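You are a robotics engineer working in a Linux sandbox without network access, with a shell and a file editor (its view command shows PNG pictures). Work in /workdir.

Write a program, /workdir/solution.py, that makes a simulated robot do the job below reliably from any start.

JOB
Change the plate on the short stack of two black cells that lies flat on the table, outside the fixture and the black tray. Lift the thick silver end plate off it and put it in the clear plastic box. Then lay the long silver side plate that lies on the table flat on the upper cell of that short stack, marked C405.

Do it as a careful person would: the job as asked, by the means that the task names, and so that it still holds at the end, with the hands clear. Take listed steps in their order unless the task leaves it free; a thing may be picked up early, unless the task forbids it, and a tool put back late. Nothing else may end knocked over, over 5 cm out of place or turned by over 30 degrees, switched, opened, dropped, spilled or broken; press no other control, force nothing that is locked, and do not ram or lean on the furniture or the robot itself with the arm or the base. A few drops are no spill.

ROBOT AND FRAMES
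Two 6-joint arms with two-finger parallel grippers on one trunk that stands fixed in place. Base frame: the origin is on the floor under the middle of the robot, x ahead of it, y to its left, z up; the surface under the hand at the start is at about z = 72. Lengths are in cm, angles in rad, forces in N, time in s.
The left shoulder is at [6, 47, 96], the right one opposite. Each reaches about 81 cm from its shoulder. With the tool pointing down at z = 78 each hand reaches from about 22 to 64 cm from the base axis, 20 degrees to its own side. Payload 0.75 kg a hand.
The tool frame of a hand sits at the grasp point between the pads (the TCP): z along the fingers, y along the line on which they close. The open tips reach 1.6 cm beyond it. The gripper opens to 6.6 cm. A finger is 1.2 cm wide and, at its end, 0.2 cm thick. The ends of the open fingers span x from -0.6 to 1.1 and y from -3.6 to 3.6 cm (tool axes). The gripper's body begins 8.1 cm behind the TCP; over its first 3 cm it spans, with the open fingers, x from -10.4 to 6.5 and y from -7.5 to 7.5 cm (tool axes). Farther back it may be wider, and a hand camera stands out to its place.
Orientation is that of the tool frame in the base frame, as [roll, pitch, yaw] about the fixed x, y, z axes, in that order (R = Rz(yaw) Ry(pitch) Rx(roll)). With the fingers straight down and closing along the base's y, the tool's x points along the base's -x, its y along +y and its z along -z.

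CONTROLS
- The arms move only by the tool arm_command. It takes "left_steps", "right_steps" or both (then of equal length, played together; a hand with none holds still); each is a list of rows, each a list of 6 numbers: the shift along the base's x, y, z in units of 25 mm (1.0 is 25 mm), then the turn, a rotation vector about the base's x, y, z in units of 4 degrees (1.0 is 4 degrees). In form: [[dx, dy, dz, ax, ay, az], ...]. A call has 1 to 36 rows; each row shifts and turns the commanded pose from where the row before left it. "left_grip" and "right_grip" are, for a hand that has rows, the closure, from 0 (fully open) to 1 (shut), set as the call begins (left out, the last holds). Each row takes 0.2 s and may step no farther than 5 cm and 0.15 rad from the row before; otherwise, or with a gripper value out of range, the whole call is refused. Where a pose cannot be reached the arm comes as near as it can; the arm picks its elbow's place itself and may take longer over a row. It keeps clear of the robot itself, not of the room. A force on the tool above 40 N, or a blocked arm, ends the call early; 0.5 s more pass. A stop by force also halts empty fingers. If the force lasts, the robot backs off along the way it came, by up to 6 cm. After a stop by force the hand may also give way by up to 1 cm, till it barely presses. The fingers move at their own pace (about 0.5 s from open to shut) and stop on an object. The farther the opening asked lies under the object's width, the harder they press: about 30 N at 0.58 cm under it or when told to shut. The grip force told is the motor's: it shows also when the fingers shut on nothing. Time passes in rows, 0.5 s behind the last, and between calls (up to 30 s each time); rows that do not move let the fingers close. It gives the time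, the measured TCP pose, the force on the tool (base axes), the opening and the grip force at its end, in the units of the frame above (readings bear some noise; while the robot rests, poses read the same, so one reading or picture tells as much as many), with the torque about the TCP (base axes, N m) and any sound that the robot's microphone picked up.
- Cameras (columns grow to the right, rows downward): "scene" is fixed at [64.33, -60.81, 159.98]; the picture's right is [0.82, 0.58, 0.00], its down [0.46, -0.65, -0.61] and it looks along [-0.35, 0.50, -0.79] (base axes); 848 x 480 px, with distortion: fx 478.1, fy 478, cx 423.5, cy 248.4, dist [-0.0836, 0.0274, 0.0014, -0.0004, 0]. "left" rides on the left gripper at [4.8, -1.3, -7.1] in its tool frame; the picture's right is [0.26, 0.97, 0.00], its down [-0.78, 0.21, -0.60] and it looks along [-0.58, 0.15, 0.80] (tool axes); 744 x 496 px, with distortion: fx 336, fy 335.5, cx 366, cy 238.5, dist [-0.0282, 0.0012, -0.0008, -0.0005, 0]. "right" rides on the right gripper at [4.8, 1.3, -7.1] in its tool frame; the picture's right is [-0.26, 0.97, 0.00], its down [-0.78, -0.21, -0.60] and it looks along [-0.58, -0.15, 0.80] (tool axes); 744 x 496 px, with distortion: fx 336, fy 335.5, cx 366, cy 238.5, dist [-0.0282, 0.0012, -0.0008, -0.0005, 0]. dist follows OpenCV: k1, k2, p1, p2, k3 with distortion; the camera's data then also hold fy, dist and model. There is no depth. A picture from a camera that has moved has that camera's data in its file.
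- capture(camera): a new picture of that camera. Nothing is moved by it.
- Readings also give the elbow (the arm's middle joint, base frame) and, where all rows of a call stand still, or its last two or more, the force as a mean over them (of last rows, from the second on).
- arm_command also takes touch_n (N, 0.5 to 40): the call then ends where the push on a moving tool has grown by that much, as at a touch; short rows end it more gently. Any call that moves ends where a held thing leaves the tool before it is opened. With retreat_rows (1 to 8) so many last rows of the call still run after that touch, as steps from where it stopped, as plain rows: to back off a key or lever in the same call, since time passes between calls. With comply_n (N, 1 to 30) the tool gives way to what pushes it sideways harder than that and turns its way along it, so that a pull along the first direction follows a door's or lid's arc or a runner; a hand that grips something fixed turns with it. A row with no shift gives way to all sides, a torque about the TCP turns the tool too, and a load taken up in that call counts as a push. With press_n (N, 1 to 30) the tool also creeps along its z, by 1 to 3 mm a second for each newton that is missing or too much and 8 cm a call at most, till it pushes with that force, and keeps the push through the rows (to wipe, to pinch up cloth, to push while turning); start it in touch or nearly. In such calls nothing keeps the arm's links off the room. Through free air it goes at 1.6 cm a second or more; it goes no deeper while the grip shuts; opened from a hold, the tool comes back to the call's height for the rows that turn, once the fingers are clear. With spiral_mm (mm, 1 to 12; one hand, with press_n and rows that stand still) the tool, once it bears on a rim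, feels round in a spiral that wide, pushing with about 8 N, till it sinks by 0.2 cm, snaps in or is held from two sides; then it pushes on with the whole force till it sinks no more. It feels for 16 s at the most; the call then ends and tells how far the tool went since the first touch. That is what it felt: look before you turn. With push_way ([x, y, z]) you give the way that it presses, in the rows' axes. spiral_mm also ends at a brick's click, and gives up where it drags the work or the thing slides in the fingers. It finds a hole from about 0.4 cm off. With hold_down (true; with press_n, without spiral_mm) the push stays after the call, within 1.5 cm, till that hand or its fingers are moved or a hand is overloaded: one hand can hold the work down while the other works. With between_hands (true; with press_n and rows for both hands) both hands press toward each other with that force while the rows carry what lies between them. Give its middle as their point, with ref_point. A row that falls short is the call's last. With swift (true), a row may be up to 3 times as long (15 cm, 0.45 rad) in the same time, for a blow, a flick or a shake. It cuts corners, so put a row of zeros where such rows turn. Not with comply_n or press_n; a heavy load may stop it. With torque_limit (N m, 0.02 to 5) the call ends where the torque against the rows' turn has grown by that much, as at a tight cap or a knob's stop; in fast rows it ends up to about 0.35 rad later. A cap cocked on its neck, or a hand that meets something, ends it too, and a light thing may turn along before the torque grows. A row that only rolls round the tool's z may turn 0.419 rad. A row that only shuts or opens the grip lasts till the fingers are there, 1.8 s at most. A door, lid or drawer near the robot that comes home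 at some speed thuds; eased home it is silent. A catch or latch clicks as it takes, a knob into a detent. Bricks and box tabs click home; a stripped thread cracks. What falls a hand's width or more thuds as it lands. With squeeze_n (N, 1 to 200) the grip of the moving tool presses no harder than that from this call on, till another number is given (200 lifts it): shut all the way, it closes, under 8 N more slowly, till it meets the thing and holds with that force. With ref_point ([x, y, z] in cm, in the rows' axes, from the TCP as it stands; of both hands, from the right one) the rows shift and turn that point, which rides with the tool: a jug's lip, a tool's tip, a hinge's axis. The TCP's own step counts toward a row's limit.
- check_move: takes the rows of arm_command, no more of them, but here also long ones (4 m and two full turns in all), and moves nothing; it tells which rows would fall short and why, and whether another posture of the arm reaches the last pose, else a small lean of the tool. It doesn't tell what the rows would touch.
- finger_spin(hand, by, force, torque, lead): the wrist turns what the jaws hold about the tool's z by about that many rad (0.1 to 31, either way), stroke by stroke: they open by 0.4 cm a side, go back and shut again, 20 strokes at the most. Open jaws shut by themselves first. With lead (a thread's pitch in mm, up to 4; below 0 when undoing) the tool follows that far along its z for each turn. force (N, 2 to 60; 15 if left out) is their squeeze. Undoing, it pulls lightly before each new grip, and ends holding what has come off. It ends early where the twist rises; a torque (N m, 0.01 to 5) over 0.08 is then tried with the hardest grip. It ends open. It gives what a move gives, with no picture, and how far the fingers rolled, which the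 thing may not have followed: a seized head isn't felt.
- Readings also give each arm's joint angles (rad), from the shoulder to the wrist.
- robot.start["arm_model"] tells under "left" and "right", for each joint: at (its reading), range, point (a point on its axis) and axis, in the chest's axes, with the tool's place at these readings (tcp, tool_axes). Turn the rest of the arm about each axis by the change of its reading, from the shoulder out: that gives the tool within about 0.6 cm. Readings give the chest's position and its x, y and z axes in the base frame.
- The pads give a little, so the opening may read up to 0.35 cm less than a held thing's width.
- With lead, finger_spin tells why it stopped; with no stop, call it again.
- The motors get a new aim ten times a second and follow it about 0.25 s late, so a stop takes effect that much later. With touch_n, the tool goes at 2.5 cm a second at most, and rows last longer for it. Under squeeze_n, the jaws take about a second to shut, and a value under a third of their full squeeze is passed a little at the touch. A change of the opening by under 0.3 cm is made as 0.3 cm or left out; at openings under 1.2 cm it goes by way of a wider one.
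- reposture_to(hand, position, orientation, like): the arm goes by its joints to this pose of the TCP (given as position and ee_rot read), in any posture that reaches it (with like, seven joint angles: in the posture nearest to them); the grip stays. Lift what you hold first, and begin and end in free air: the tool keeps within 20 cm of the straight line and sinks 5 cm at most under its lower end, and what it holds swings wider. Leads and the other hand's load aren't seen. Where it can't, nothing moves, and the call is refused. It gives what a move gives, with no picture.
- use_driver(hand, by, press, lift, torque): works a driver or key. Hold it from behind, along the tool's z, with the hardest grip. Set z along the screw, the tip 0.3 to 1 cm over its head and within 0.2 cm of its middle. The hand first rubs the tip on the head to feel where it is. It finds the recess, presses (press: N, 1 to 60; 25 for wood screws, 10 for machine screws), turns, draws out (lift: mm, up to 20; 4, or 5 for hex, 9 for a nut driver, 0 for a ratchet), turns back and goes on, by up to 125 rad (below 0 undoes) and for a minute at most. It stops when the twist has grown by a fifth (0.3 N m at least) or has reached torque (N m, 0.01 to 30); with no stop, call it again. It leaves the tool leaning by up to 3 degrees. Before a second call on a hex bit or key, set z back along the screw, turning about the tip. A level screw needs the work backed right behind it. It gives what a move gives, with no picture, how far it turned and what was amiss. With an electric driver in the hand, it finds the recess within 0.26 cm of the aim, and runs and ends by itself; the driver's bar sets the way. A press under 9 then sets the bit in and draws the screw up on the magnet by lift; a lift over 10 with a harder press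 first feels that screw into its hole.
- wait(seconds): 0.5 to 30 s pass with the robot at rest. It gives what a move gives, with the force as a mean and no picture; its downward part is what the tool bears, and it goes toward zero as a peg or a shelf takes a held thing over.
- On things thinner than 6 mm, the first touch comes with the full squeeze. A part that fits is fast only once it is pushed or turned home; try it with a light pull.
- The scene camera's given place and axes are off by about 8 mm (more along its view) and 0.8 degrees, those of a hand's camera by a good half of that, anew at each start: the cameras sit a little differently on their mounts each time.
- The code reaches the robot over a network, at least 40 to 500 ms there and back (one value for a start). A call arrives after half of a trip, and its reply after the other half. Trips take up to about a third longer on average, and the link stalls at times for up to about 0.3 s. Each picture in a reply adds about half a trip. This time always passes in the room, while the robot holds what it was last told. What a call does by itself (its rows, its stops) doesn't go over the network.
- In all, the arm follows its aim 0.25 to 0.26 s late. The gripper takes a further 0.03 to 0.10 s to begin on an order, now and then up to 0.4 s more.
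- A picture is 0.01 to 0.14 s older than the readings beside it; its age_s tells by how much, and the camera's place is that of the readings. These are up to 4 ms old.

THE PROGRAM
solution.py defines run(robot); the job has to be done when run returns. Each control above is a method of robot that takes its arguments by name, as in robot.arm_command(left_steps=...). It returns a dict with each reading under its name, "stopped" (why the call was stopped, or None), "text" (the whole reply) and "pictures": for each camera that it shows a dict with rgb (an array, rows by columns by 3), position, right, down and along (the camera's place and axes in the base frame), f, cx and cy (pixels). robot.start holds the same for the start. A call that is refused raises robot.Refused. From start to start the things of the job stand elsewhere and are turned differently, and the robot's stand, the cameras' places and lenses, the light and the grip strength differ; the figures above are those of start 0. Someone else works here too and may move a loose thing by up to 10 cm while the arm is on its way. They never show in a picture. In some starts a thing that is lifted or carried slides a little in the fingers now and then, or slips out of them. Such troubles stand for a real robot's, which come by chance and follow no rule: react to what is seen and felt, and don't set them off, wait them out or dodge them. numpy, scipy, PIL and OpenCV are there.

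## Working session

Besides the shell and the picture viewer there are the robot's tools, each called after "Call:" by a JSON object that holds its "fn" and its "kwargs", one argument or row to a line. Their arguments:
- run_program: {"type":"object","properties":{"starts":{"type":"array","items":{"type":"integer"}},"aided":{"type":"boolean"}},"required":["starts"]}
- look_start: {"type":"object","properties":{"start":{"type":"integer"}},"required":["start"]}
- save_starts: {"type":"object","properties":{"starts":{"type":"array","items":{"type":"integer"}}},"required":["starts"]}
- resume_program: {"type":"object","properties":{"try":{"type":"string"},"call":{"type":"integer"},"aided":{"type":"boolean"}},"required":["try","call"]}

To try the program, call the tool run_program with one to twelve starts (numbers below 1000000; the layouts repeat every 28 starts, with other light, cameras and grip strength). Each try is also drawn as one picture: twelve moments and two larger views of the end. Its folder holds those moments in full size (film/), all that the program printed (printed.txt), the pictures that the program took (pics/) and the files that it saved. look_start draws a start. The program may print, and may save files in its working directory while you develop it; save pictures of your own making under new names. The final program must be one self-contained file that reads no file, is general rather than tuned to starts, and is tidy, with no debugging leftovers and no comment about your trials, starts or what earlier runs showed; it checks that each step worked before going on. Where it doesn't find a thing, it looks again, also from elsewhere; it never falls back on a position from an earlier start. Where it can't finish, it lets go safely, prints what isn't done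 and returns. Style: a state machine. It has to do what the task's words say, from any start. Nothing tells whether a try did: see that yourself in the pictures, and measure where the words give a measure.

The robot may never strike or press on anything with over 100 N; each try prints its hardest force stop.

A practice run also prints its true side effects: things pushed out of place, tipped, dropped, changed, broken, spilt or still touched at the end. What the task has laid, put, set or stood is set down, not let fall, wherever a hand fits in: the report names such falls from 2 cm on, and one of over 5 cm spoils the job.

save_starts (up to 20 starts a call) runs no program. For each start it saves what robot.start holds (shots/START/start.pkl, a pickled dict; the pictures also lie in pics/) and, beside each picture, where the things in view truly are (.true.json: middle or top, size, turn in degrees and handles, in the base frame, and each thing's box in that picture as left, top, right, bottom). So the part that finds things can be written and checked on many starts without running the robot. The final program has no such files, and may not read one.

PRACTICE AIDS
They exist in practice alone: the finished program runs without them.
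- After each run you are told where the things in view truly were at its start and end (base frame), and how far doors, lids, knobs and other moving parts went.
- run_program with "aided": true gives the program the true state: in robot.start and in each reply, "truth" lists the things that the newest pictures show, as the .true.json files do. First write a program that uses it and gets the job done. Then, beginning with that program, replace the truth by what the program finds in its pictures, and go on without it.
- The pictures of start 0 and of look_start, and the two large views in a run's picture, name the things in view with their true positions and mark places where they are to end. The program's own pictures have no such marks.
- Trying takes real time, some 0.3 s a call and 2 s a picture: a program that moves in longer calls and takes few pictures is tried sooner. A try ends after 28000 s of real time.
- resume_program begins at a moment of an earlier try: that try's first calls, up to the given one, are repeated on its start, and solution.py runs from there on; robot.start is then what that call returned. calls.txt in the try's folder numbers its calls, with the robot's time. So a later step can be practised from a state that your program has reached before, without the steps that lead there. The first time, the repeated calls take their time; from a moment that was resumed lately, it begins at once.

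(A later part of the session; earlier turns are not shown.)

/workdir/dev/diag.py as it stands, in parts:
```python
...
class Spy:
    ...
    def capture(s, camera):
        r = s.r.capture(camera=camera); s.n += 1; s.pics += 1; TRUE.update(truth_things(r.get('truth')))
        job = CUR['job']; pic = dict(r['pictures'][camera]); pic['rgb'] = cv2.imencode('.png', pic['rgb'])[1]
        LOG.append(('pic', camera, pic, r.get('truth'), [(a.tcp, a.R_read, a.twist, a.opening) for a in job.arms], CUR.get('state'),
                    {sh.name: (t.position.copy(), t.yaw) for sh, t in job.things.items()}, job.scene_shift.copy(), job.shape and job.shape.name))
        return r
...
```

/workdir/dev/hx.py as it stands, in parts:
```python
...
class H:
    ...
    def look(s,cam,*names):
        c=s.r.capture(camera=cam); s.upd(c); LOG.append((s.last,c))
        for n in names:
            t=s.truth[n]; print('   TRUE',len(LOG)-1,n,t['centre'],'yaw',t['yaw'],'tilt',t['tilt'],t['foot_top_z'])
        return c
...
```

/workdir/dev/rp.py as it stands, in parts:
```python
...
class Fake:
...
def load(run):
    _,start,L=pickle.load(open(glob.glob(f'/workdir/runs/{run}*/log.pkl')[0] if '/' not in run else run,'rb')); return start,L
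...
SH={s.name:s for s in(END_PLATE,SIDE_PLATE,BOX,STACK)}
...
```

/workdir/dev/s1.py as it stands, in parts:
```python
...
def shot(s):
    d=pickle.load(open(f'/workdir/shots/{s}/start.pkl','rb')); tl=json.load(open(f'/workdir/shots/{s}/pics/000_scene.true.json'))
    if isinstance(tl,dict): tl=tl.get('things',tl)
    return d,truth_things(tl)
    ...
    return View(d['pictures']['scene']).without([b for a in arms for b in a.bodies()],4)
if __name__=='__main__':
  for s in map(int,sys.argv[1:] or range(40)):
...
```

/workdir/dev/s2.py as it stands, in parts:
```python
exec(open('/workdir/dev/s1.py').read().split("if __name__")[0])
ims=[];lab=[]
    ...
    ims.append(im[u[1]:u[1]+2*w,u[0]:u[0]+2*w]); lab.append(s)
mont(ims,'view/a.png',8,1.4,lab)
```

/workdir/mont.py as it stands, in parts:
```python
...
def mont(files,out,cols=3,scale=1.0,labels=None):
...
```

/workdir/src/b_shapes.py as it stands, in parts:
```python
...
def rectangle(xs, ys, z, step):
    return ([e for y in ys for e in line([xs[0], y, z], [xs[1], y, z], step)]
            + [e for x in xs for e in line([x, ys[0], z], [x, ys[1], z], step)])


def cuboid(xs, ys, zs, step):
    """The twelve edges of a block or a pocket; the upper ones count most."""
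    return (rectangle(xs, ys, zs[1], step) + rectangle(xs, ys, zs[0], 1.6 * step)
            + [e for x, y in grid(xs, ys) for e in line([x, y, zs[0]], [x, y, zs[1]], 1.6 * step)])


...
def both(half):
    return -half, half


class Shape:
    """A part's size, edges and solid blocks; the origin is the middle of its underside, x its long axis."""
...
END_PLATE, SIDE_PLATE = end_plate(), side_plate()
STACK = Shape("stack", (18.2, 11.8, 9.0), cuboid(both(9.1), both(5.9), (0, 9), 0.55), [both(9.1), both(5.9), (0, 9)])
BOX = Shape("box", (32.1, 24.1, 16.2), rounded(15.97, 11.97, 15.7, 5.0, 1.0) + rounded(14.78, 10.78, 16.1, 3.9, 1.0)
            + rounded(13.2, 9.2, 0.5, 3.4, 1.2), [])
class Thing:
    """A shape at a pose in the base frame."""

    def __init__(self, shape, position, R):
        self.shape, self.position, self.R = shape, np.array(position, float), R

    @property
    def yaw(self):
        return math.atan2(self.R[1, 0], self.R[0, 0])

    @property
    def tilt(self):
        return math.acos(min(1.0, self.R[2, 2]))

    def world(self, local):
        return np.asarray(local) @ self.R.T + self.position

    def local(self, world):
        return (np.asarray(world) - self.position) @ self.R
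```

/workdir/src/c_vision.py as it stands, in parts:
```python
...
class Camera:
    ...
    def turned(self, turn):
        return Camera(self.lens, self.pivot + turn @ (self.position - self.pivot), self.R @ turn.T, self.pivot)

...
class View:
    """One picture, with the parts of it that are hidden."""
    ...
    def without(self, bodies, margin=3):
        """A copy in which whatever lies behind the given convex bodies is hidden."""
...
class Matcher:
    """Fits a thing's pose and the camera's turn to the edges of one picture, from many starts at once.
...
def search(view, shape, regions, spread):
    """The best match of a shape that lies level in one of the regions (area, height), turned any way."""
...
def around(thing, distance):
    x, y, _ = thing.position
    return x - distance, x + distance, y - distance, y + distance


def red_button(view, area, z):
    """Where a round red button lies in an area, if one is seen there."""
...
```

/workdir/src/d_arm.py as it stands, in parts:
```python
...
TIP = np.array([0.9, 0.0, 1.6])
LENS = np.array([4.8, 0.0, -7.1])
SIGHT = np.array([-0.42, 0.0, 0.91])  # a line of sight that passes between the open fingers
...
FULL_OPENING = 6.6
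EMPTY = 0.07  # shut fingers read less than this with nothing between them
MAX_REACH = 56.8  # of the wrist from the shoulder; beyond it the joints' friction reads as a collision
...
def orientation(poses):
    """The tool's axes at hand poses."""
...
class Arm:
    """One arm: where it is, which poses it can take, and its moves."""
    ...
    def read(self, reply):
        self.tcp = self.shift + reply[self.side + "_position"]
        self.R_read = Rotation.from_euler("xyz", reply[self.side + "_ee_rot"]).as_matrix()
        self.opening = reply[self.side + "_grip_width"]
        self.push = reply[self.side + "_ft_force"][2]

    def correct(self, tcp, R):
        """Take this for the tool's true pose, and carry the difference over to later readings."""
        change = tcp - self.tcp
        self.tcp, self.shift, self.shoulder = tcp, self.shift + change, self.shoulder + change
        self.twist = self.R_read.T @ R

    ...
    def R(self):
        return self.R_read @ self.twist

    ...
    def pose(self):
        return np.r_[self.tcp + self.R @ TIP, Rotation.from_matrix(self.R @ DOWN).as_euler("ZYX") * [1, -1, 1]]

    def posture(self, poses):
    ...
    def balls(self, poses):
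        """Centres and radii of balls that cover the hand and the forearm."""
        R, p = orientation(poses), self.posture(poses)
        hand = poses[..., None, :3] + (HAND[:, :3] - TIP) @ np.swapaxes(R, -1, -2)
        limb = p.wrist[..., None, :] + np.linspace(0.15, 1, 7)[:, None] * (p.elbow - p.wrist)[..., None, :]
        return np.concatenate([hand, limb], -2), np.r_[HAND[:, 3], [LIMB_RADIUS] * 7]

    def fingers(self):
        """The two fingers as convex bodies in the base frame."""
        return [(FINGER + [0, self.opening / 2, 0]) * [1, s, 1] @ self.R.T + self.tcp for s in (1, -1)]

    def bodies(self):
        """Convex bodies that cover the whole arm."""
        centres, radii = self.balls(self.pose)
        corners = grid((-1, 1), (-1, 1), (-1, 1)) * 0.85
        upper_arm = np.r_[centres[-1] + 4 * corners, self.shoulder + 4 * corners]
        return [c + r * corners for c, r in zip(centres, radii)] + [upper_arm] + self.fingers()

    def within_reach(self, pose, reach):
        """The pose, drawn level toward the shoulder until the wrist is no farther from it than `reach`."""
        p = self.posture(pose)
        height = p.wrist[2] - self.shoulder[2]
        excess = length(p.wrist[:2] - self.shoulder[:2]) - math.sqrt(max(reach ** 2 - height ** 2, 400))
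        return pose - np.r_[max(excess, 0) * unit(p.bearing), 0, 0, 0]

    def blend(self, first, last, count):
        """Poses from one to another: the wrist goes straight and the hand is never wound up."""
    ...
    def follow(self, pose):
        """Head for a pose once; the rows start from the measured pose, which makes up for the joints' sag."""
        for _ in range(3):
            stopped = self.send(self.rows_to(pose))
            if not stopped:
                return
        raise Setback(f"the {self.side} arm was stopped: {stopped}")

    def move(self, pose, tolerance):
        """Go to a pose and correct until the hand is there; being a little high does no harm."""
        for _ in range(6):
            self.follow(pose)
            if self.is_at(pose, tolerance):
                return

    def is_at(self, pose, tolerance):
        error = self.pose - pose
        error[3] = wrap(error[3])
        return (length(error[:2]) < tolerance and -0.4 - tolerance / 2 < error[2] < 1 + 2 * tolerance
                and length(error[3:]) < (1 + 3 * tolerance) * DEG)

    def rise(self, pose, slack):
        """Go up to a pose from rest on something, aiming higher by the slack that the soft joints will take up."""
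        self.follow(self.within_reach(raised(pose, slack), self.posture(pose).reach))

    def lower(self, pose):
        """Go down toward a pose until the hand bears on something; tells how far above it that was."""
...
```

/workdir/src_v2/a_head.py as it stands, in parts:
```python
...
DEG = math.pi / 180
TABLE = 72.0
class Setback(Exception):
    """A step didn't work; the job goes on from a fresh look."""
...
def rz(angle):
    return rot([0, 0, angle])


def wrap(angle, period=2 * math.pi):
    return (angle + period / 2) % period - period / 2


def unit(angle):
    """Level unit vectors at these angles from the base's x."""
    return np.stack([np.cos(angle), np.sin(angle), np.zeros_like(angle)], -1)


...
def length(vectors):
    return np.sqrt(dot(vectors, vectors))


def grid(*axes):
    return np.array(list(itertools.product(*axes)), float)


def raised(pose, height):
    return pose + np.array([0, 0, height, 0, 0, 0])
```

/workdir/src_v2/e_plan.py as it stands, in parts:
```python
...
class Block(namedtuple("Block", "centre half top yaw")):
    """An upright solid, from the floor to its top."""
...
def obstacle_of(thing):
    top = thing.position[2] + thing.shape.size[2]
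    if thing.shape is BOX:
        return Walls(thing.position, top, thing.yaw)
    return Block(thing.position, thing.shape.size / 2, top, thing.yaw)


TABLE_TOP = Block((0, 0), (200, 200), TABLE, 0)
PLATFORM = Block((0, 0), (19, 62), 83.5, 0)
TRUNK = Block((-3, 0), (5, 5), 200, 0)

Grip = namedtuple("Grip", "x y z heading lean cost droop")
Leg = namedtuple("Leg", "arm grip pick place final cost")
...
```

```bash
cd /workdir; python3 - <<'EOF'
def sub(path,a,b):
    s=open(path).read(); assert s.count(a)==1,(path,a,s.count(a)); open(path,'w').write(s.replace(a,b))
B='src/b_shapes.py'; E='src/e_plan.py'
sub(B,'''STACK = Shape("stack", (18.2, 11.8, 9.0), cuboid(both(9.1), both(5.9), (0, 9), 0.55), [both(9.1), both(5.9), (0, 9)])''',
'''STACK = Shape("stack", (18.2, 11.8, 9.0), cuboid(both(9.1), both(5.9), (0, 9), 0.55)
              + rectangle(both(9.1), both(5.9), 4.5, 2.0), [both(9.1), both(5.9), (0, 9)])''')
s=open(E).read()
head=s[:s.index('Grip = namedtuple')]
open(E,'w').write(head+'''Grip = namedtuple("Grip", "x y z heading lean cost droop")  # the fingertips' place in a part's frame
Handling = namedtuple("Handling", "grips slews opening reach slack")


def end_plate_grips():
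    """Pinches of the middle rib, which balance the plate, and of a cross rib, which reach farther."""
    def ahead(lean):
        return 0.75 * math.tan((lean + 18) * DEG) - 0.35  # centres the leaning fingers in a pocket

    middle = [Grip(way * ahead(lean), 0, 0.5, (1 - way) * math.pi / 2, lean * DEG, (lean / 45) ** 4, 0)
              for way, lean in grid((1, -1), range(5, 40, 5))]
    cross = [Grip(x, way * (ahead(lean) - 2.8), 0.5, way * math.pi / 2, lean * DEG, 1 + (lean / 45) ** 4, 2)
             for x, way, lean in grid(both(2.6), (1, -1), (20, 30, 35, 40))]
    return Grip(*np.array(middle + cross).T)


def side_plate_grips():
    """Pinches of either flange, at its middle or a little short of it."""
    grips = [Grip(way * (0.4 - short), y, 0.15, (1 - way) * math.pi / 2, lean * DEG,
                  (lean / 60) ** 4 + (short / 3) ** 2, 0.5 + short / 2)
             for y, way, lean, short in grid(both(5.3), (1, -1), (0, 15, 25, 35, 40, 45), (0, 2, 3, 4))]
    return Grip(*np.array(grips).T)


# slews: turns of the part that the closing fingers take up; reach: the wrist's limit under this load;
# slack: how far the soft joints give before the part leaves its support
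HANDLING = {END_PLATE: Handling(end_plate_grips(), np.arange(-20, 21, 5) * DEG, 3.2, 54.5, 5.0),
            SIDE_PLATE: Handling(side_plate_grips(), np.zeros(1), 4.0, 56.5, 3.5)}
SLIDES = np.array([[x, y, 0, turn * DEG, 0.4 * any((x, y, turn)) + 0.12 * math.hypot(x, y) + (turn / 60) ** 2]
                   for x, y, turn in grid(range(-4, 5), range(-4, 5), range(-40, 41, 10)) if math.hypot(x, y) < 4.5])


def hand_poses(spots, grip):
    """The hand's poses for a part at spots (x, y, z, yaw), one row a spot and one column a grip."""
    yaw = spots[:, 3:4]
    tips = spots[:, None, :3] + turned(np.stack(np.atleast_1d(grip.x, grip.y, grip.z), -1), yaw)
    return np.concatenate([tips, np.stack(np.broadcast_arrays(yaw + grip.heading, grip.lean, 0.0), -1)], -1)


def hand_pose(spot, grip):
    return hand_poses(spot[None], grip)[0, 0]


def held_spot(pose, grip):
    """The spot of a part that is held by a hand at this pose."""
    yaw = pose[3] - grip.heading
    return np.r_[pose[:3] - turned(np.array(grip[:3]), yaw), yaw]


def outline(shape):
    """Points round the underside of a part."""
    steps = np.linspace(-0.5, 0.5, 9)
    return np.r_[grid(steps, (-0.5, 0.5), [0]), grid((-0.5, 0.5), steps[2:-2:2], [0])] * shape.size


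def load_of(shape, grip):
    """The outline of a held part, from the fingertips, with x along the hand's heading."""
    return turned(outline(shape) - [grip.x, grip.y, grip.z + grip.droop], -grip.heading)


def penalty(margins):
    """Zero where all margins are 1 or more, growing toward 0, and endless below it."""
    return np.where(margins.min(-1) < 0, np.inf, (np.clip(1 - margins, 0, 1) ** 2).sum(-1))


class Room:
    """What an arm has to keep clear of, and how far it may reach."""

    def __init__(self, arm, obstacles, reach):
        self.arm, self.obstacles, self.reach = arm, obstacles, reach

    def gap(self, points):
        return np.min([obstacle.gap(points) for obstacle in self.obstacles], 0)

    def hand_gap(self, poses):
        centres, radii = self.arm.balls(poses)
        return (self.gap(centres) - radii).min(-1)

    def pose_cost(self, poses, reach):
        cost = 2 * penalty(self.arm.ease(poses, reach))
        able = np.isfinite(cost)
        if able.any():
            cost[able] += 4 * penalty((self.hand_gap(poses[able])[:, None] - 0.9) / 1.6)
        return cost

    def spot_cost(self, shape, spots):
        """The cost of a part's lying at spots, by the room round and over it and by the support under it."""
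        edge = spots[:, None, :3] + turned(outline(shape), spots[:, 3:4])
        column = np.concatenate([edge + [0, 0, height] for height in (1, 6, 15)], 1)
        beside = [np.where(obstacle.top > spots[:, 2:3] + 0.5, obstacle.gap(column), 9) for obstacle in self.obstacles]
        footing = self.gap(spots[:, None, :3] + 3 * unit(np.arange(8) * math.pi / 4) - [0, 0, 2]).max(1)
        return 3 * penalty((np.min(beside, (0, 2))[:, None] - 0.8) / 2.2) + 2 * np.maximum(footing + 0.5, 0) ** 2

    def place_costs(self, shape, spots, grips):
        """The cost of holding a part at spots (x, y, z, yaw, cost), one row a spot and one column a grip."""
        return self.pose_cost(hand_poses(spots, grips), self.reach) + self.spot_cost(shape, spots)[:, None] + spots[:, 4:]

    def launch(self, shape, grip, pick):
        """The pose from which to lift a part: where it lies, or a short slide nearer and clear of the box's rim."""
        spots = np.r_[held_spot(pick, grip), 0] + SLIDES
        costs = self.place_costs(shape, spots, grip)[:, 0]
        return hand_pose(spots[costs.argmin()], grip) if np.isfinite(costs.min()) else pick

    def way_cost(self, stops, load):
        """The cost of going through these poses, and whether it is safe."""
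        poses = np.concatenate([self.arm.blend(a, b, 3 + int(length((b - a)[:3]) / 2 + 10 * abs(wrap(b[3] - a[3]))))
                                for a, b in zip(stops, stops[1:])])
        steps = np.r_[0, length(np.diff(poses * [1, 1, 1, 8, 8, 8], axis=0))]
        ease, gaps = self.arm.ease(poses, self.reach), self.hand_gap(poses)
        if load is not None:
            gaps = np.minimum(gaps, self.gap(poses[:, None, :3] + turned(load, poses[:, 3:4])).min(-1))
        away = length(poses[:, None, :3] - poses[[0, -1], :3])
        spare = min((gaps - np.minimum(1.5, (gaps[[0, -1]] - 0.5 + 0.05 * away).min(-1))).min(),
                    3 * (ease - np.minimum(0, ease[0] - 0.1)).min())
        crowding = np.maximum(1 - gaps / 4.5, 0) ** 2 + 0.3 * (np.maximum(1 - ease / 0.7, 0) ** 2).sum(1)
        return steps @ (0.03 + crowding) + 20 * max(-spare, 0), spare >= 0

    def route(self, first, last, load=None):
        """The stops on a clear way up, across and down from one pose to another, or None."""
        arm = self.arm
        start, end = arm.posture(first), arm.posture(last)
        easy = self.reach - 2

        def stops(climb, aside, out, x2, y2, x, y, turn, straighten):
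            height = max(first[2], last[2]) + climb
            x1, y1, _ = turned(np.array([out, aside, 0]), start.bearing)
            up = arm.within_reach(np.r_[first[:2] + [x1, y1], height, first[3:]], max(start.reach, easy))
            over = arm.within_reach(np.r_[last[:2] + [x2, y2], height, last[3:]], max(end.reach, easy))
            middle = arm.blend(up, over, 3)[1]
            bend = np.array([x, y, 0, turn, -straighten * middle[4], 0])
            way = [first, up] + [arm.within_reach(middle + bend, easy)] * bool(bend.any()) + [over]
            return [a for a, b in zip(way, way[1:] + [last]) if abs(a - b).max() > 0.01] + [last]

        if abs(first - last).max() <= 0.01:
            return [last]
        choices = [(0, 2, 4, 6, 9, 12, 15, 18), (0, -9, -6, -3, 3, 6, 9)] + [(0, -4, -2, 2, 4)] * 3
        choices += [(0, -7, 7), (0, -7, 7), (0, -0.7, 0.7), (0, 1)]
        best = [0] * len(choices)
        cost, safe = self.way_cost(stops(*best), load)
        for i in list(range(len(choices))) * 2:
            for value in choices[i]:
                trial = best[:i] + [value] + best[i + 1:]
                if trial != best and (result := self.way_cost(stops(*trial), load))[0] < cost - 0.02:
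                    best, (cost, safe) = trial, result
        return stops(*best)[1:] if safe else None

    def carry_route(self, shape, grip, first, spot):
        """The stops on the way of a held part to a little above a spot, or None."""
        last = self.arm.within_reach(raised(hand_pose(spot, grip), 4 + grip.droop), self.reach - 0.2)
        return self.route(first, last, load_of(shape, grip))


Leg = namedtuple("Leg", "arm grip pick spot cost")


def destinations(rooms, shape, goals, stages):
    """The goals, and the stages with the cost of taking the part on from there; rows of (x, y, z, yaw, cost)."""
    grips, onward = HANDLING[shape].grips, np.inf
    for room in rooms:
        finish = room.place_costs(shape, goals, grips).min(0) + grips.cost
        onward = np.minimum(onward, (room.place_costs(shape, stages, grips) + finish).min(1))
    return np.r_[goals, np.c_[stages[:, :4], onward][np.isfinite(onward)]]


def legs(rooms, part, spots):
    """Ways to pick a part up and set it down at one of the spots, best first."""
    grips, slews = HANDLING[part.shape][:2]
    found = []
    for room in rooms:
        picks = hand_poses(np.r_[part.position, part.yaw][None], grips) + slews[:, None, None] * np.eye(6)[3]
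        costs = room.pose_cost(picks, MAX_REACH) + (slews[:, None] / (18 * DEG)) ** 2 + grips.cost
        total = costs.min(0) + room.place_costs(part.shape, spots, grips)
        for g, grip in enumerate(itertools.starmap(Grip, zip(*grips))):
            found += [Leg(room.arm, grip, picks[costs[:, g].argmin(), g], spots[s], total[s, g])
                      for s in np.argsort(total[:, g])[:3] if np.isfinite(total[s, g])]
    return sorted(found, key=lambda leg: leg.cost)

''')
EOF
cat > src/f_job.py <<'EOF'

# ---------------------------------------------------------------- the job

STACK_TOP = TABLE + STACK.size[2]
BOX_FLOOR = TABLE + 0.4
BUTTON_TOP = TABLE + 8
WORK_AREA = (22, 74, -48, 48)
CONSOLE_AREA = (30, 75, 25, 62)
LOOKOUTS = {END_PLATE: [(54, -3), (44, -22), (44, 18)], STACK: [(54, -3), (50, -15), (50, 12)],
            BOX: [(40, -26), (42, -8), (45, -40)], SIDE_PLATE: [(46, 22), (54, 0), (50, 38), (42, -15)]}

# How far a fit may stray from its guess: the thing's shift and turn, then the camera's turn.
SCENE_SPREAD = np.r_[1, 1, 1, np.radians([0, 0, 2, 0, 0, 0])]
AFAR_SPREAD = np.r_[1.5, 1.5, 0.7, np.radians([0, 0, 4, 3.5, 3.5, 0])]
CLOSE_SPREAD = np.r_[0.7, 0.7, 0.5, np.radians([0, 0, 2, 1.5, 1.5, 0])]
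CARRIED_SPREAD = np.r_[1.2, 1.2, 1, np.radians([5, 5, 3, 0, 0, 0])]
GOOD, WEAK = 0.41, 0.32  # match qualities that are enough anywhere, and where the thing is expected
ATTEMPTS = 10


def spots_on(thing, rows):
    """Rows of (x, y, z, yaw, cost) in a thing's frame, as spots in the base frame."""
    rows = np.array(rows)
    return np.c_[thing.world(rows[:, :3]), rows[:, 3] + thing.yaw, rows[:, 4]]


def apart(a, b):
    """The distance between two places, seen from above."""
    return length(a[..., :2] - b[..., :2])


def alike(thing, other, distance):
    return other is not None and (apart(thing.position, other.position) < distance
                                  and abs(wrap(thing.yaw - other.yaw, math.pi)) < (4 + 1.5 * distance) * DEG)


def along_sight(camera, point, z):
    """The point at a height that a camera sees in the same direction as the given one."""
    ray = point - camera.position
    return point + ray * (z - point[2]) / ray[2]


class Job:
    """The state machine. Each state is a method that returns the next one."""

    def __init__(self, robot):
        self.robot = robot
        self.arms = [Arm(robot, "left"), Arm(robot, "right")]
        self.things = {}  # by shape, in the frame in which the scene camera sees them
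        self.button = None
        self.shape = self.leg = self.stops = None
        self.setbacks = 0

    def run(self):
        state = self.survey
        while state:
            try:
                state = state()
            except Setback as setback:
                print(f"Setback: {setback}.")
                self.setbacks += 1
                state = self.recover if self.setbacks <= ATTEMPTS + 2 else self.give_up

    # ---- seeing

    def scene_view(self):
        view = View(self.robot.capture(camera="scene")["pictures"]["scene"])
        return view.without([body for arm in self.arms for body in arm.bodies()], 4)

    def hand_view(self, arm):
        view = View(self.robot.capture(camera=arm.side)["pictures"][arm.side], arm.tcp)
        view.camera.position += arm.shift
        view.camera = view.camera.turned(arm.R @ arm.R_read.T)
        return view.without(arm.fingers(), 14)

    def regions(self, shape):
        """The areas in which a shape could be, each with the height at which it would lie."""
        stack = self.things.get(STACK)
        if shape is STACK:
            return [(around(stack, 12) if stack else around(self.things[END_PLATE], 4), TABLE)]
        return [(WORK_AREA, TABLE)] + [(around(stack, 10) if stack else WORK_AREA, STACK_TOP)] * (shape is not BOX)

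    def level(self, thing):
        """The height of what a thing lies on."""
        if thing.shape in (STACK, BOX):
            return TABLE
        if thing.position[2] > (TABLE + STACK_TOP) / 2:
            return STACK_TOP
        return BOX_FLOOR if BOX in self.things and self.in_box(thing) else TABLE

    def match(self, view, shape, spread):
        """Where a view shows a shape: at its last known place, unless it fits clearly better elsewhere."""
        known = self.things.get(shape)
        front = [thing for other, thing in self.things.items() if other not in (shape, BOX) and (
            known is None or length(thing.middle - view.camera.position) < length(known.middle - view.camera.position))]
        view = view.without([thing.world(thing.shape.corners) for thing in front], 1)
        match = search(view, shape, self.regions(shape), spread)
        if known:
            near = Matcher(view, known, spread).best(3000)
            match = match if match.evidence > 1.25 * near.evidence else near
        return match if match.quality > (WEAK if alike(match.thing, known, 4.5) else GOOD) else None

    def notice(self, scene, shape):
        """Note where the scene camera sees a shape; tells whether it does."""
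        match = self.match(scene, shape, SCENE_SPREAD)
        if match:
            thing = match.thing
            self.things[shape] = Thing(shape, along_sight(scene.camera, thing.position, self.level(thing)), rz(thing.yaw))
        return bool(match)

    def inspect(self, arm, shape, spread, drift):
        """Measure a shape with a hand's camera; tells whether it is seen.

        Up to `drift`, a difference from its known place is put down to the arm's readings, which are corrected.
        """
        match = self.match(self.hand_view(arm), shape, spread)
        if match:
            seen = match.thing
            if not alike(seen, self.things.get(shape), drift):
                self.things[shape] = Thing(shape, np.r_[seen.position[:2], self.level(seen)], rz(seen.yaw))
            thing = self.things[shape]
            turn = rz(wrap(thing.yaw - seen.yaw, math.pi))
            arm.correct(thing.position + turn @ (arm.tcp - seen.position), turn @ match.turn @ arm.R)
        return bool(match)

    def look_from_above(self, place):
        """Hold the nearer hand high over a place on the table; gives its arm."""
        arm = self.arms[int(place[1] < -2)]
        span = place - arm.shoulder[:2]
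        bearing = math.atan2(span[1], span[0])
        x, y, _ = arm.shoulder + max(length(span) - 19, 26) * unit(bearing)
        self.travel(arm, arm.within_reach(np.array([x, y, TABLE + 27, bearing, -12 * DEG, 0]), 53))
        return arm

    def look_for(self, shape):
        """Search for a shape with the hands' cameras."""
        for place in [self.things[shape].position[:2]] * (shape in self.things) + LOOKOUTS[shape]:
            if self.inspect(self.look_from_above(place), shape, AFAR_SPREAD, 0):
                return
        raise Setback(f"the {shape.name} isn't to be seen")

    def check_load(self, scene):
        """Correct the arm's readings and the grip by where the scene camera sees the held part."""
        arm, grip = self.leg[:2]
        match = Matcher(scene, self.held(), CARRIED_SPREAD).best(4000)
        if match.quality > WEAK:
            tips = along_sight(scene.camera, match.thing.world(grip[:3]), arm.pose[2])
            arm.correct(arm.tcp + tips - arm.pose[:3], arm.R)
            self.leg = self.leg._replace(grip=grip._replace(heading=arm.pose[3] - match.thing.yaw))

    def held(self):
        spot = held_spot(self.leg.arm.pose, self.leg.grip)
        return Thing(self.shape, spot[:3], rz(spot[3]))

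    # ---- moving

    def room(self, arm, load=None):
        """An arm's surroundings, for the empty hand or with a shape as its load."""
        obstacles = [TABLE_TOP, PLATFORM, TRUNK, Block((13, -28 * arm.outward), (9, 20), 200, 0)]
        obstacles += [obstacle_of(thing) for shape, thing in self.things.items() if shape is not load]
        if STACK in self.things:  # the fixture and its hoses stand behind the stack
            middle = self.things[STACK].position
            obstacles += [Block(middle + [51, -23, 0], (30, 40), 200, 0), Block(middle + [44, -42, 0], (30, 40), TABLE + 7, 0)]
        if self.button is not None:  # the console, and its row of controls
            obstacles += [Block(self.button + [2.5, 11, 0], (8.5, 19), TABLE + 5.5, 0),
                          Block(self.button + [0, 11, 0], (4, 15), BUTTON_TOP + 1.5, 0)]
        return Room(arm, obstacles, HANDLING[load].reach if load else MAX_REACH)

    def park(self, arm):
        rest = np.r_[arm.shift + [13, 24 * arm.outward, TABLE + 32], -75 * DEG * arm.outward, 0, 0]
        if length(arm.pose[:3] - rest[:3]) > 5:
            self.go(arm, rest, 3)

    def go(self, arm, pose, tolerance):
        stops = self.room(arm).route(arm.pose, pose)
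        if stops is None:
            raise Setback(f"the {arm.side} arm has no clear way")
        for stop in stops[:-1]:
            arm.move(stop, 2)
        arm.move(pose, tolerance)

    def travel(self, arm, pose):
        """Move an empty hand, with the other one out of the way."""
        for other in self.arms:
            if other is not arm:
                self.park(other)
        self.go(arm, pose, 1.5)

    def let_go(self, arm):
        arm.grip(arm.opening + 1.4)
        arm.rise(raised(arm.pose, 3), 3.5)
        arm.grip(FULL_OPENING)

    # ---- choosing

    def destinations(self):
        """Where the part is to end, and where it may be set down on the way, to be taken anew."""
        stack, turns = self.things[STACK], np.arange(0, 360, 15) * DEG
        x, y, _ = stack.position
        if self.shape is END_PLATE:
            goals = spots_on(self.things[BOX], [[dx, 0, BOX_FLOOR - TABLE, yaw, (dx / 3) ** 2]
                                                for dx, yaw in grid(range(-2, 3), (0, math.pi))])
            stages = np.r_[spots_on(stack, grid((-4.5, -2.5, 0), (-1.5, 0, 1.5), STACK.size[2:], turns, [2.5])),
                           grid(x - np.arange(12, 26, 4), y + np.arange(-2, 16, 4), [TABLE], turns, [2.5])]
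        else:
            shifts = (-1.0, -0.5, 0, 0.5, 1.0)
            goals = spots_on(stack, [[dx, dy, STACK.size[2], yaw * DEG + half, (yaw / 15) ** 2 + dx * dx + dy * dy]
                                     for dx, dy, yaw, half in grid(shifts, shifts, range(-40, 41, 5), (0, math.pi))])
            stages = grid(x - np.arange(0, 22, 5), y + np.arange(16, 33, 5), [TABLE], turns, [3])
        return destinations([self.room(arm, self.shape) for arm in self.arms], self.shape, goals, stages)

    def plan(self):
        """Choose the arm, the grip and the spot for the part's next move; tells whether it starts as it did before."""
        def same(leg):
            return self.leg and leg.arm is self.leg.arm and length((leg.pick - self.leg.pick) * [1, 1, 0, 0, 9, 0]) < 2 \
                and abs(wrap(leg.pick[3] - self.leg.pick[3])) < 12 * DEG

        rooms = {arm: self.room(arm, self.shape) for arm in self.arms}
        options = legs(rooms.values(), self.things[self.shape], self.destinations())
        for leg in sorted(options, key=lambda leg: leg.cost - bool(same(leg)))[:20]:
            room, grip = rooms[leg.arm], leg.grip
            launch = room.launch(self.shape, grip, leg.pick)
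            if room.carry_route(self.shape, grip, raised(launch, 1.5 + grip.droop), leg.spot):
                kept, self.leg = same(leg), leg
                return kept
        raise Setback(f"there is no safe way to move the {self.shape.name}")

    def reroute(self, first):
        """Choose the spot for the part in the hand, and the stops on the way there from a pose."""
        leg, room, spots = self.leg, self.room(self.leg.arm, self.shape), self.destinations()
        change = apart(spots, leg.spot) / 15 + abs(wrap(spots[:, 3] - leg.spot[3])) / 2
        costs = room.place_costs(self.shape, spots, leg.grip)[:, 0] + change
        for i in np.argsort(costs)[:min(12, np.isfinite(costs).sum())]:
            self.leg, self.stops = leg._replace(spot=spots[i]), room.carry_route(self.shape, leg.grip, first, spots[i])
            if self.stops:
                return
        raise Setback(f"there is no clear way for the {self.shape.name}")

    def viewpoint(self, arm, thing, heading):
        """A pose, with about this heading, from which the hand's camera sees all of a thing."""
        farther, turn, lean = grid((0, 4, 8, 14), np.arange(-60, 61, 15) * DEG, np.arange(0, 41, 10) * DEG).T
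        poses = np.c_[np.zeros((len(lean), 3)), heading + turn, lean, 0 * lean]
        distance = 10 + 0.9 * thing.shape.size[0] + farther
        poses[:, :3] = thing.position - np.einsum("nij,nj->ni", orientation(poses), LENS + distance[:, None] * SIGHT - TIP)
        room = self.room(arm)
        cost = room.pose_cost(poses, MAX_REACH - 1.5) + 16 * np.maximum(1 - room.hand_gap(poses) / 7, 0) ** 2
        return poses[np.argmin(cost + farther / 15 + turn ** 2 + 2 * lean ** 2)]

    # ---- what is done

    def in_box(self, thing):
        inside = self.things[BOX].local(thing.position)
        return abs(inside[0]) < 10 and abs(inside[1]) < 7 and inside[2] < 3

    def boxed(self):
        return END_PLATE in self.things and BOX in self.things and self.in_box(self.things[END_PLATE])

    def laid(self):
        plate, stack = self.things.get(SIDE_PLATE), self.things.get(STACK)
        return bool(plate and stack) and apart(plate.position, stack.position) < 2.2 and plate.position[2] == STACK_TOP

    # ---- states

    def survey(self):
        """With both hands out of the way, find the things of the job and the console beside them."""
        for arm in self.arms:
            self.park(arm)
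        scene = self.scene_view()
        for shape in (END_PLATE, STACK, BOX, SIDE_PLATE):
            if not self.notice(scene, shape) and (shape not in self.things or shape is self.shape):
                self.look_for(shape)
                self.notice(scene, shape)
        if self.button is None:
            self.button = red_button(scene, CONSOLE_AREA, BUTTON_TOP)
        if self.button is None:
            self.button = red_button(self.hand_view(self.look_from_above((52, 44))), CONSOLE_AREA, BUTTON_TOP)
        return self.choose

    def choose(self):
        self.shape = END_PLATE if not self.boxed() else SIDE_PLATE if not self.laid() else None
        if self.shape is None:
            return self.finish
        self.leg = None
        self.plan()
        return self.approach

    def approach(self):
        """Look at the part from a little way off, with the hand that is to take it."""
        for _ in range(4):
            arm, part = self.leg.arm, self.things[self.shape]
            self.travel(arm, self.viewpoint(arm, part, self.leg.pick[3]))
            self.notice(self.scene_view(), self.shape)
            if alike(part, self.things[self.shape], 3) and not self.inspect(arm, self.shape, AFAR_SPREAD, 4.5):
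                raise Setback(f"the {self.shape.name} isn't where it was")
            self.plan()
            if self.leg.arm is arm and alike(part, self.things[self.shape], 3):
                return self.hover
        raise Setback(f"the {self.shape.name} can't be approached")

    def hover(self):
        """Hold the fingers over the grip, and correct their place by close looks."""
        arm, part = self.leg.arm, self.things[self.shape]
        for _ in range(4):
            self.go(arm, arm.within_reach(raised(self.leg.pick, 4.5), MAX_REACH - 0.2), 0.6)
            before = arm.tcp
            if not self.inspect(arm, self.shape, CLOSE_SPREAD, 2):
                raise Setback(f"the {self.shape.name} isn't under the hand")
            kept = self.plan()
            if self.leg.arm is not arm or self.things[self.shape] is not part:
                return self.approach
            if kept and length(arm.tcp - before) < 1.2:
                return self.grasp
        raise Setback(f"the hand doesn't settle over the {self.shape.name}")

    def grasp(self):
        arm, grip, pick = self.leg[:3]
        arm.grip(HANDLING[self.shape].opening)
        arm.move(raised(pick, 2.8), 0.25)
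        if arm.lower(pick) > 0.7:
            raise Setback("the fingers landed on something")
        arm.grip(0)
        if not EMPTY < arm.opening < 1.0:
            raise Setback(f"the fingers missed the {self.shape.name}")
        arm.loaded = True
        self.leg = self.leg._replace(pick=np.r_[arm.pose[:2], pick[2:]])
        return self.lift

    def lift(self):
        arm, grip, pick = self.leg[:3]
        slack = HANDLING[self.shape].slack
        launch = self.room(arm, self.shape).launch(self.shape, grip, pick)
        self.reroute(raised(launch, 1.5 + grip.droop))
        if not arm.is_at(launch, 0.7):
            arm.follow(raised(launch, 2.5))
            slack -= 2
        arm.rise(self.stops[0], slack)
        return self.carry

    def carry(self):
        for stop in self.stops:
            self.leg.arm.move(stop, 1.2)
            if apart(stop, self.stops[-1]) < 6:
                return self.aim

    def aim(self):
        """From over the spot, see where the part and the things round it really are."""
        arm, scene = self.leg.arm, self.scene_view()
        self.check_load(scene)
        self.things[self.shape] = self.held()
        for shape in (STACK, BOX):
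            self.notice(scene, shape)
        self.reroute(arm.pose)
        return self.set_down if apart(arm.pose, self.stops[-1]) < 10 else self.carry

    def set_down(self):
        arm, place = self.leg.arm, hand_pose(self.leg.spot, self.leg.grip)
        for stop in self.stops:
            arm.move(stop, 0.5)
        if arm.lower(place) > 1.8:
            arm.rise(raised(arm.pose, 3), HANDLING[self.shape].slack)
            raise Setback(f"the {self.shape.name} met something on the way down")
        self.things[self.shape] = Thing(self.shape, self.leg.spot[:3], rz(self.leg.spot[3]))
        self.let_go(arm)
        return self.survey

    def recover(self):
        """Go on with a part that is in the air; otherwise let go and begin again from a fresh look."""
        for arm in self.arms:
            if arm.loaded:
                if self.setbacks < ATTEMPTS and length(arm.pose[2:3] - self.leg.pick[2]) > 1.5:
                    return self.aim
                arm.lower(np.r_[arm.pose[:2], TABLE, arm.pose[3:]])
            if arm.closure > 0:
                self.let_go(arm)
        return self.survey if self.setbacks < ATTEMPTS else self.give_up

    def finish(self):
        for arm in self.arms:
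            self.park(arm)
        print("Done: the end plate is in the box and the side plate lies on the stack.")

    def give_up(self):
        if not self.boxed():
            print("Not done: the end plate isn't in the box.")
        if not self.laid():
            print("Not done: the side plate isn't laid on the stack.")


def run(robot):
    Job(robot).run()
EOF
python3 - <<'EOF'
def sub(path,a,b):
    s=open(path).read(); assert s.count(a)==1,(path,a,s.count(a)); open(path,'w').write(s.replace(a,b))
sub('/workdir/src/b_shapes.py','''    @property
    def tilt(self):
        return math.acos(min(1.0, self.R[2, 2]))
''','''    @property
    def middle(self):
        return self.world([0, 0, self.shape.size[2] / 2])
''')
EOF
cat > dev/p1.py <<'EOF'
exec(open('/workdir/dev/s1.py').read().split("if __name__")[0])
np.set_printoptions(suppress=True,precision=1,linewidth=250)
def show(job):
    l=job.leg; g=l.grip; room=job.room(l.arm,job.shape); la=room.launch(job.shape,g,l.pick); pl=hand_pose(l.spot,g); part=job.things[job.shape]
    rt=room.carry_route(job.shape,g,raised(la,1.5+g.droop),l.spot); sl=held_spot(la,g)-held_spot(l.pick,g)
    ref=job.things[BOX] if job.shape is END_PLATE and l.spot[2]==BOX_FLOOR else job.things[STACK]
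    return f'{l.arm.side[0]} c{l.cost:.1f} g({g.x:.1f},{g.y:.1f}) l{g.lean/DEG:.0f} sw{wrap(l.pick[3]-g.heading-part.yaw)/DEG:.0f} sl({sl[0]:.0f},{sl[1]:.0f},{sl[3]/DEG:.0f}) h{wrap(l.pick[3])/DEG:.0f}>{wrap(pl[3])/DEG:.0f} {ref.shape.name[0]}{l.spot[:3]-ref.position} gap{room.hand_gap(pl):.1f} r{l.arm.posture(np.array([l.pick,la,pl])).reach} z{max(q[2] for q in rt):.0f}'
if __name__=='__main__':
  which=[SH[sys.argv[1].replace('_',' ')]]
  for s in map(int,sys.argv[2:] or range(28)):
    d,T=shot(s); job=Job(Fake(d)); job.things=dict(T); job.button=T[STACK].position+[-2.9,49.8,8]
    for shape in which:
        t0=time.time(); out=f'{s:2d} {T[STACK].position[:2].round()}'; job.shape=shape
        if shape is SIDE_PLATE: del job.things[END_PLATE]
        for k in range(3):
            job.leg=None
            try: job.plan()
            except Setback as e: out+=' NONE'; break
            out+=' | '+show(job); l=job.leg; job.things[shape]=Thing(shape,l.spot[:3],rz(l.spot[3]))
            if (job.boxed() if shape is END_PLATE else job.laid()): break
        print(out,"%.1fs"%(time.time()-t0),flush=True)
EOF
python3 dev/p1.py end_plate
```

```text
 0 [53. -8.] | r c2.7 g(-0.5,0.0) l30 sw-15 sl(-3,2,-10) h75>0 b[0.  0.  0.4] gap2.4 r[55.1 52.9 28.5] z95 0.6s
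 1 [58. -3.] | r c4.9 g(2.6,-1.9) l40 sw10 sl(-2,-1,10) h10>-15 s[-20.   2.   0.] gap2.5 r[55.2 52.2 50.7] z89 | r c0.0 g(-0.0,0.0) l10 sw0 sl(-1,-1,0) h75>172 b[0.  0.  0.4] gap2.7 r[53.4 52.  39.4] z95 1.2s
 2 [58. -3.] NONE 0.1s
 3 [58.  2.] | l c6.2 g(-2.6,-1.9) l40 sw-15 sl(-3,2,0) h-15>-30 s[-24.   6.   0.] gap2.1 r[55.3 51.8 34. ] z89 | r c0.2 g(-0.3,0.0) l25 sw0 sl(-1,-2,0) h60>0 b[0.  0.  0.4] gap2.6 r[53.9 51.7 39.8] z95 1.1s
 4 [53. -3.] | r c4.9 g(-0.6,0.0) l35 sw-20 sl(-4,2,-40) h70>0 b[2.  0.  0.4] gap2.2 r[56.2 53.7 32.2] z95 0.6s
 5 [58. -3.] NONE 0.1s
 6 [58. -8.] | r c11.3 g(2.6,-2.3) l30 sw-10 sl(-4,2,10) h-10>-75 s[-24.  -2.   0.] gap3.0 r[56.7 53.8 53.3] z94 | r c0.0 g(0.0,0.0) l10 sw0 sl(0,1,-10) h-165>0 b[0.  0.  0.4] gap2.7 r[48.7 49.2 38.2] z95 1.2s
 7 [53. -8.] | r c2.7 g(-0.5,0.0) l30 sw-15 sl(-3,2,-10) h75>0 b[0.  0.  0.4] gap2.4 r[55.2 53.  28.4] z95 0.6s
 8 [53. -8.] | r c2.7 g(-0.5,0.0) l30 sw-15 sl(-3,2,-10) h75>0 b[0.  0.  0.4] gap2.4 r[55.2 53.  28.5] z95 0.6s
 9 [53. -3.] | r c4.9 g(-0.6,0.0) l35 sw-20 sl(-4,2,-40) h70>0 b[2.  0.  0.4] gap2.2 r[56.2 53.7 32.2] z95 0.6s
10 [53. -3.] | r c4.8 g(-0.6,0.0) l35 sw-20 sl(-4,2,-40) h70>0 b[2.  0.  0.4] gap2.2 r[56.2 53.7 32.2] z95 0.6s
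11 [48. -3.] | r c0.7 g(-0.5,0.0) l30 sw-10 sl(-1,-1,-20) h80>-10 b[0.  0.  0.4] gap2.4 r[54.7 51.7 28.3] z95 0.6s
12 [53. -3.] | r c4.0 g(2.6,-2.3) l30 sw5 sl(-1,-2,10) h5>15 s[-20.  -2.   0.] gap2.3 r[54.7 51.7 39.8] z89 | r c0.0 g(0.0,0.0) l5 sw0 sl(0,0,0) h105>-180 b[0.  0.  0.4] gap2.4 r[49.3 49.3 34.1] z95 1.2s
13 [58. -8.] | r c5.0 g(-2.6,-1.9) l40 sw10 sl(-1,1,20) h10>0 s[-20.   2.   0.] gap2.7 r[55.3 52.4 47.2] z87 | r c0.0 g(-0.0,0.0) l10 sw0 sl(0,0,0) h90>0 b[0.  0.  0.4] gap2.7 r[49.9 49.9 38.2] z95 1.2s
14 [48. -3.] | r c1.0 g(-0.5,0.0) l30 sw-10 sl(-1,-1,-20) h80>1 b[0.  0.  0.4] gap2.4 r[54.7 51.7 25.2] z95 0.7s
15 [53. -3.] | r c4.9 g(-0.6,0.0) l35 sw-20 sl(-4,2,-40) h70>0 b[2.  0.  0.4] gap2.2 r[56.2 53.7 32.2] z95 0.6s
16 [58. -3.] NONE 0.1s
17 [53. -3.] | r c4.1 g(2.6,-2.3) l30 sw5 sl(-3,-0,10) h5>15 s[-20.   2.   0.] gap2.3 r[54.8 51.8 43.5] z89 | r c0.0 g(0.0,0.0) l5 sw0 sl(0,0,0) h105>4 b[0.  0.  0.4] gap2.4 r[52.7 52.7 37.7] z95 1.2s
18 [53. -3.] | r c4.9 g(-0.6,0.0) l35 sw-20 sl(-4,2,-40) h70>0 b[2.  0.  0.4] gap2.2 r[56.2 53.7 32.2] z95 0.6s
19 [58.  2.] | l c6.2 g(-2.6,-1.9) l40 sw-15 sl(-3,2,0) h-15>-30 s[-24.   6.   0.] gap2.1 r[55.3 51.8 34. ] z89 | r c0.2 g(-0.3,0.0) l25 sw0 sl(-1,-2,0) h60>0 b[0.  0.  0.4] gap2.6 r[53.9 51.7 39.8] z95 1.1s
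20 [53. -3.] | r c5.1 g(-0.6,0.0) l35 sw-20 sl(-4,2,-30) h70>179 b[-2.   0.   0.4] gap2.2 r[56.2 53.3 51.2] z95 0.6s
21 [53. -8.] | r c2.7 g(-0.5,0.0) l30 sw-15 sl(-3,2,-10) h75>0 b[0.  0.  0.4] gap2.4 r[55.1 52.9 28.5] z95 0.6s
22 [58. -8.] | r c3.9 g(2.6,-2.2) l35 sw0 sl(-1,0,20) h0>0 s[-20.   2.   0.] gap2.9 r[54.2 51.8 42.8] z89 | r c0.0 g(0.0,0.0) l5 sw0 sl(0,0,0) h90>-4 b[0.  0.  0.4] gap2.4 r[51.2 51.2 37.9] z95 1.1s
23 [53. -8.] | r c2.0 g(-0.5,0.0) l30 sw-15 sl(-2,-1,-10) h75>-3 b[ 1.  -0.1  0.4] gap2.5 r[55.2 52.  24.2] z95 0.7s
24 [58. -3.] | r c5.8 g(2.6,-1.9) l40 sw5 sl(-4,1,10) h5>15 s[-20.  -2.   0.] gap2.8 r[55.9 52.7 40.4] z89 | r c0.0 g(-0.0,0.0) l10 sw0 sl(0,0,0) h105>9 b[0.  0.  0.4] gap2.7 r[51.2 51.2 39.3] z95 1.2s
25 [58.  2.] | l c5.4 g(-2.6,-1.9) l40 sw-15 sl(-2,2,-10) h-15>-90 s[-24.  -2.   0.] gap2.8 r[55.3 51.8 44.6] z94 | r c0.0 g(-0.0,0.0) l10 sw0 sl(-1,-1,10) h0>-5 b[0.  0.  0.4] gap2.7 r[53.4 51.6 43.1] z95 1.2s
26 [53. -8.] | r c2.7 g(-0.5,0.0) l30 sw-15 sl(-3,2,-10) h75>0 b[0.  0.  0.4] gap2.4 r[55.1 52.9 28.5] z95 0.6s
27 [48. -3.] | r c1.2 g(-0.5,0.0) l30 sw-10 sl(-2,-1,-10) h80>4 b[0.  0.  0.4] gap2.4 r[54.7 51.6 26.4] z95 0.7s
```

```bash
cd /workdir; cat > dev/lay.py <<'EOF'
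exec(open('/workdir/dev/s1.py').read().split("if __name__")[0])
ims=[]
for s in range(28):
    d,T=shot(s); im=np.full((330,390,3),255,np.uint8); f=lambda p:np.c_[195-3*p[:,1],300-3*p[:,0]].astype(np.int32)
    b=T[STACK].position
    for c,h in(((0,0),(19,62)),(b[:2]+[51,-23],(30,40)),(b[:2]+[44,-42],(30,40)),(b[:2]+[-0.4,60.8],(8.5,19))):
        cv2.polylines(im,[f(np.array(c)+np.array([[1,1],[1,-1],[-1,-1],[-1,1]])*h)],True,(150,150,150),1)
    for sh,col in((STACK,(0,0,0)),(BOX,(255,0,0)),(END_PLATE,(0,0,255)),(SIDE_PLATE,(0,150,0))):
        cv2.polylines(im,[f(T[sh].world(sh.corners[[0,2,6,4]]))],True,col,2)
    for y in(-47,47): cv2.circle(im,tuple(f(np.array([[6,y]]))[0]),4,(0,0,0),-1)
    cv2.putText(im,str(s),(5,25),0,0.8,(0,0,0),2); ims.append(im[40:])
mont(ims,'view/a.png',6,0.8)
EOF
python3 dev/lay.py
```

```text
(no output)
```

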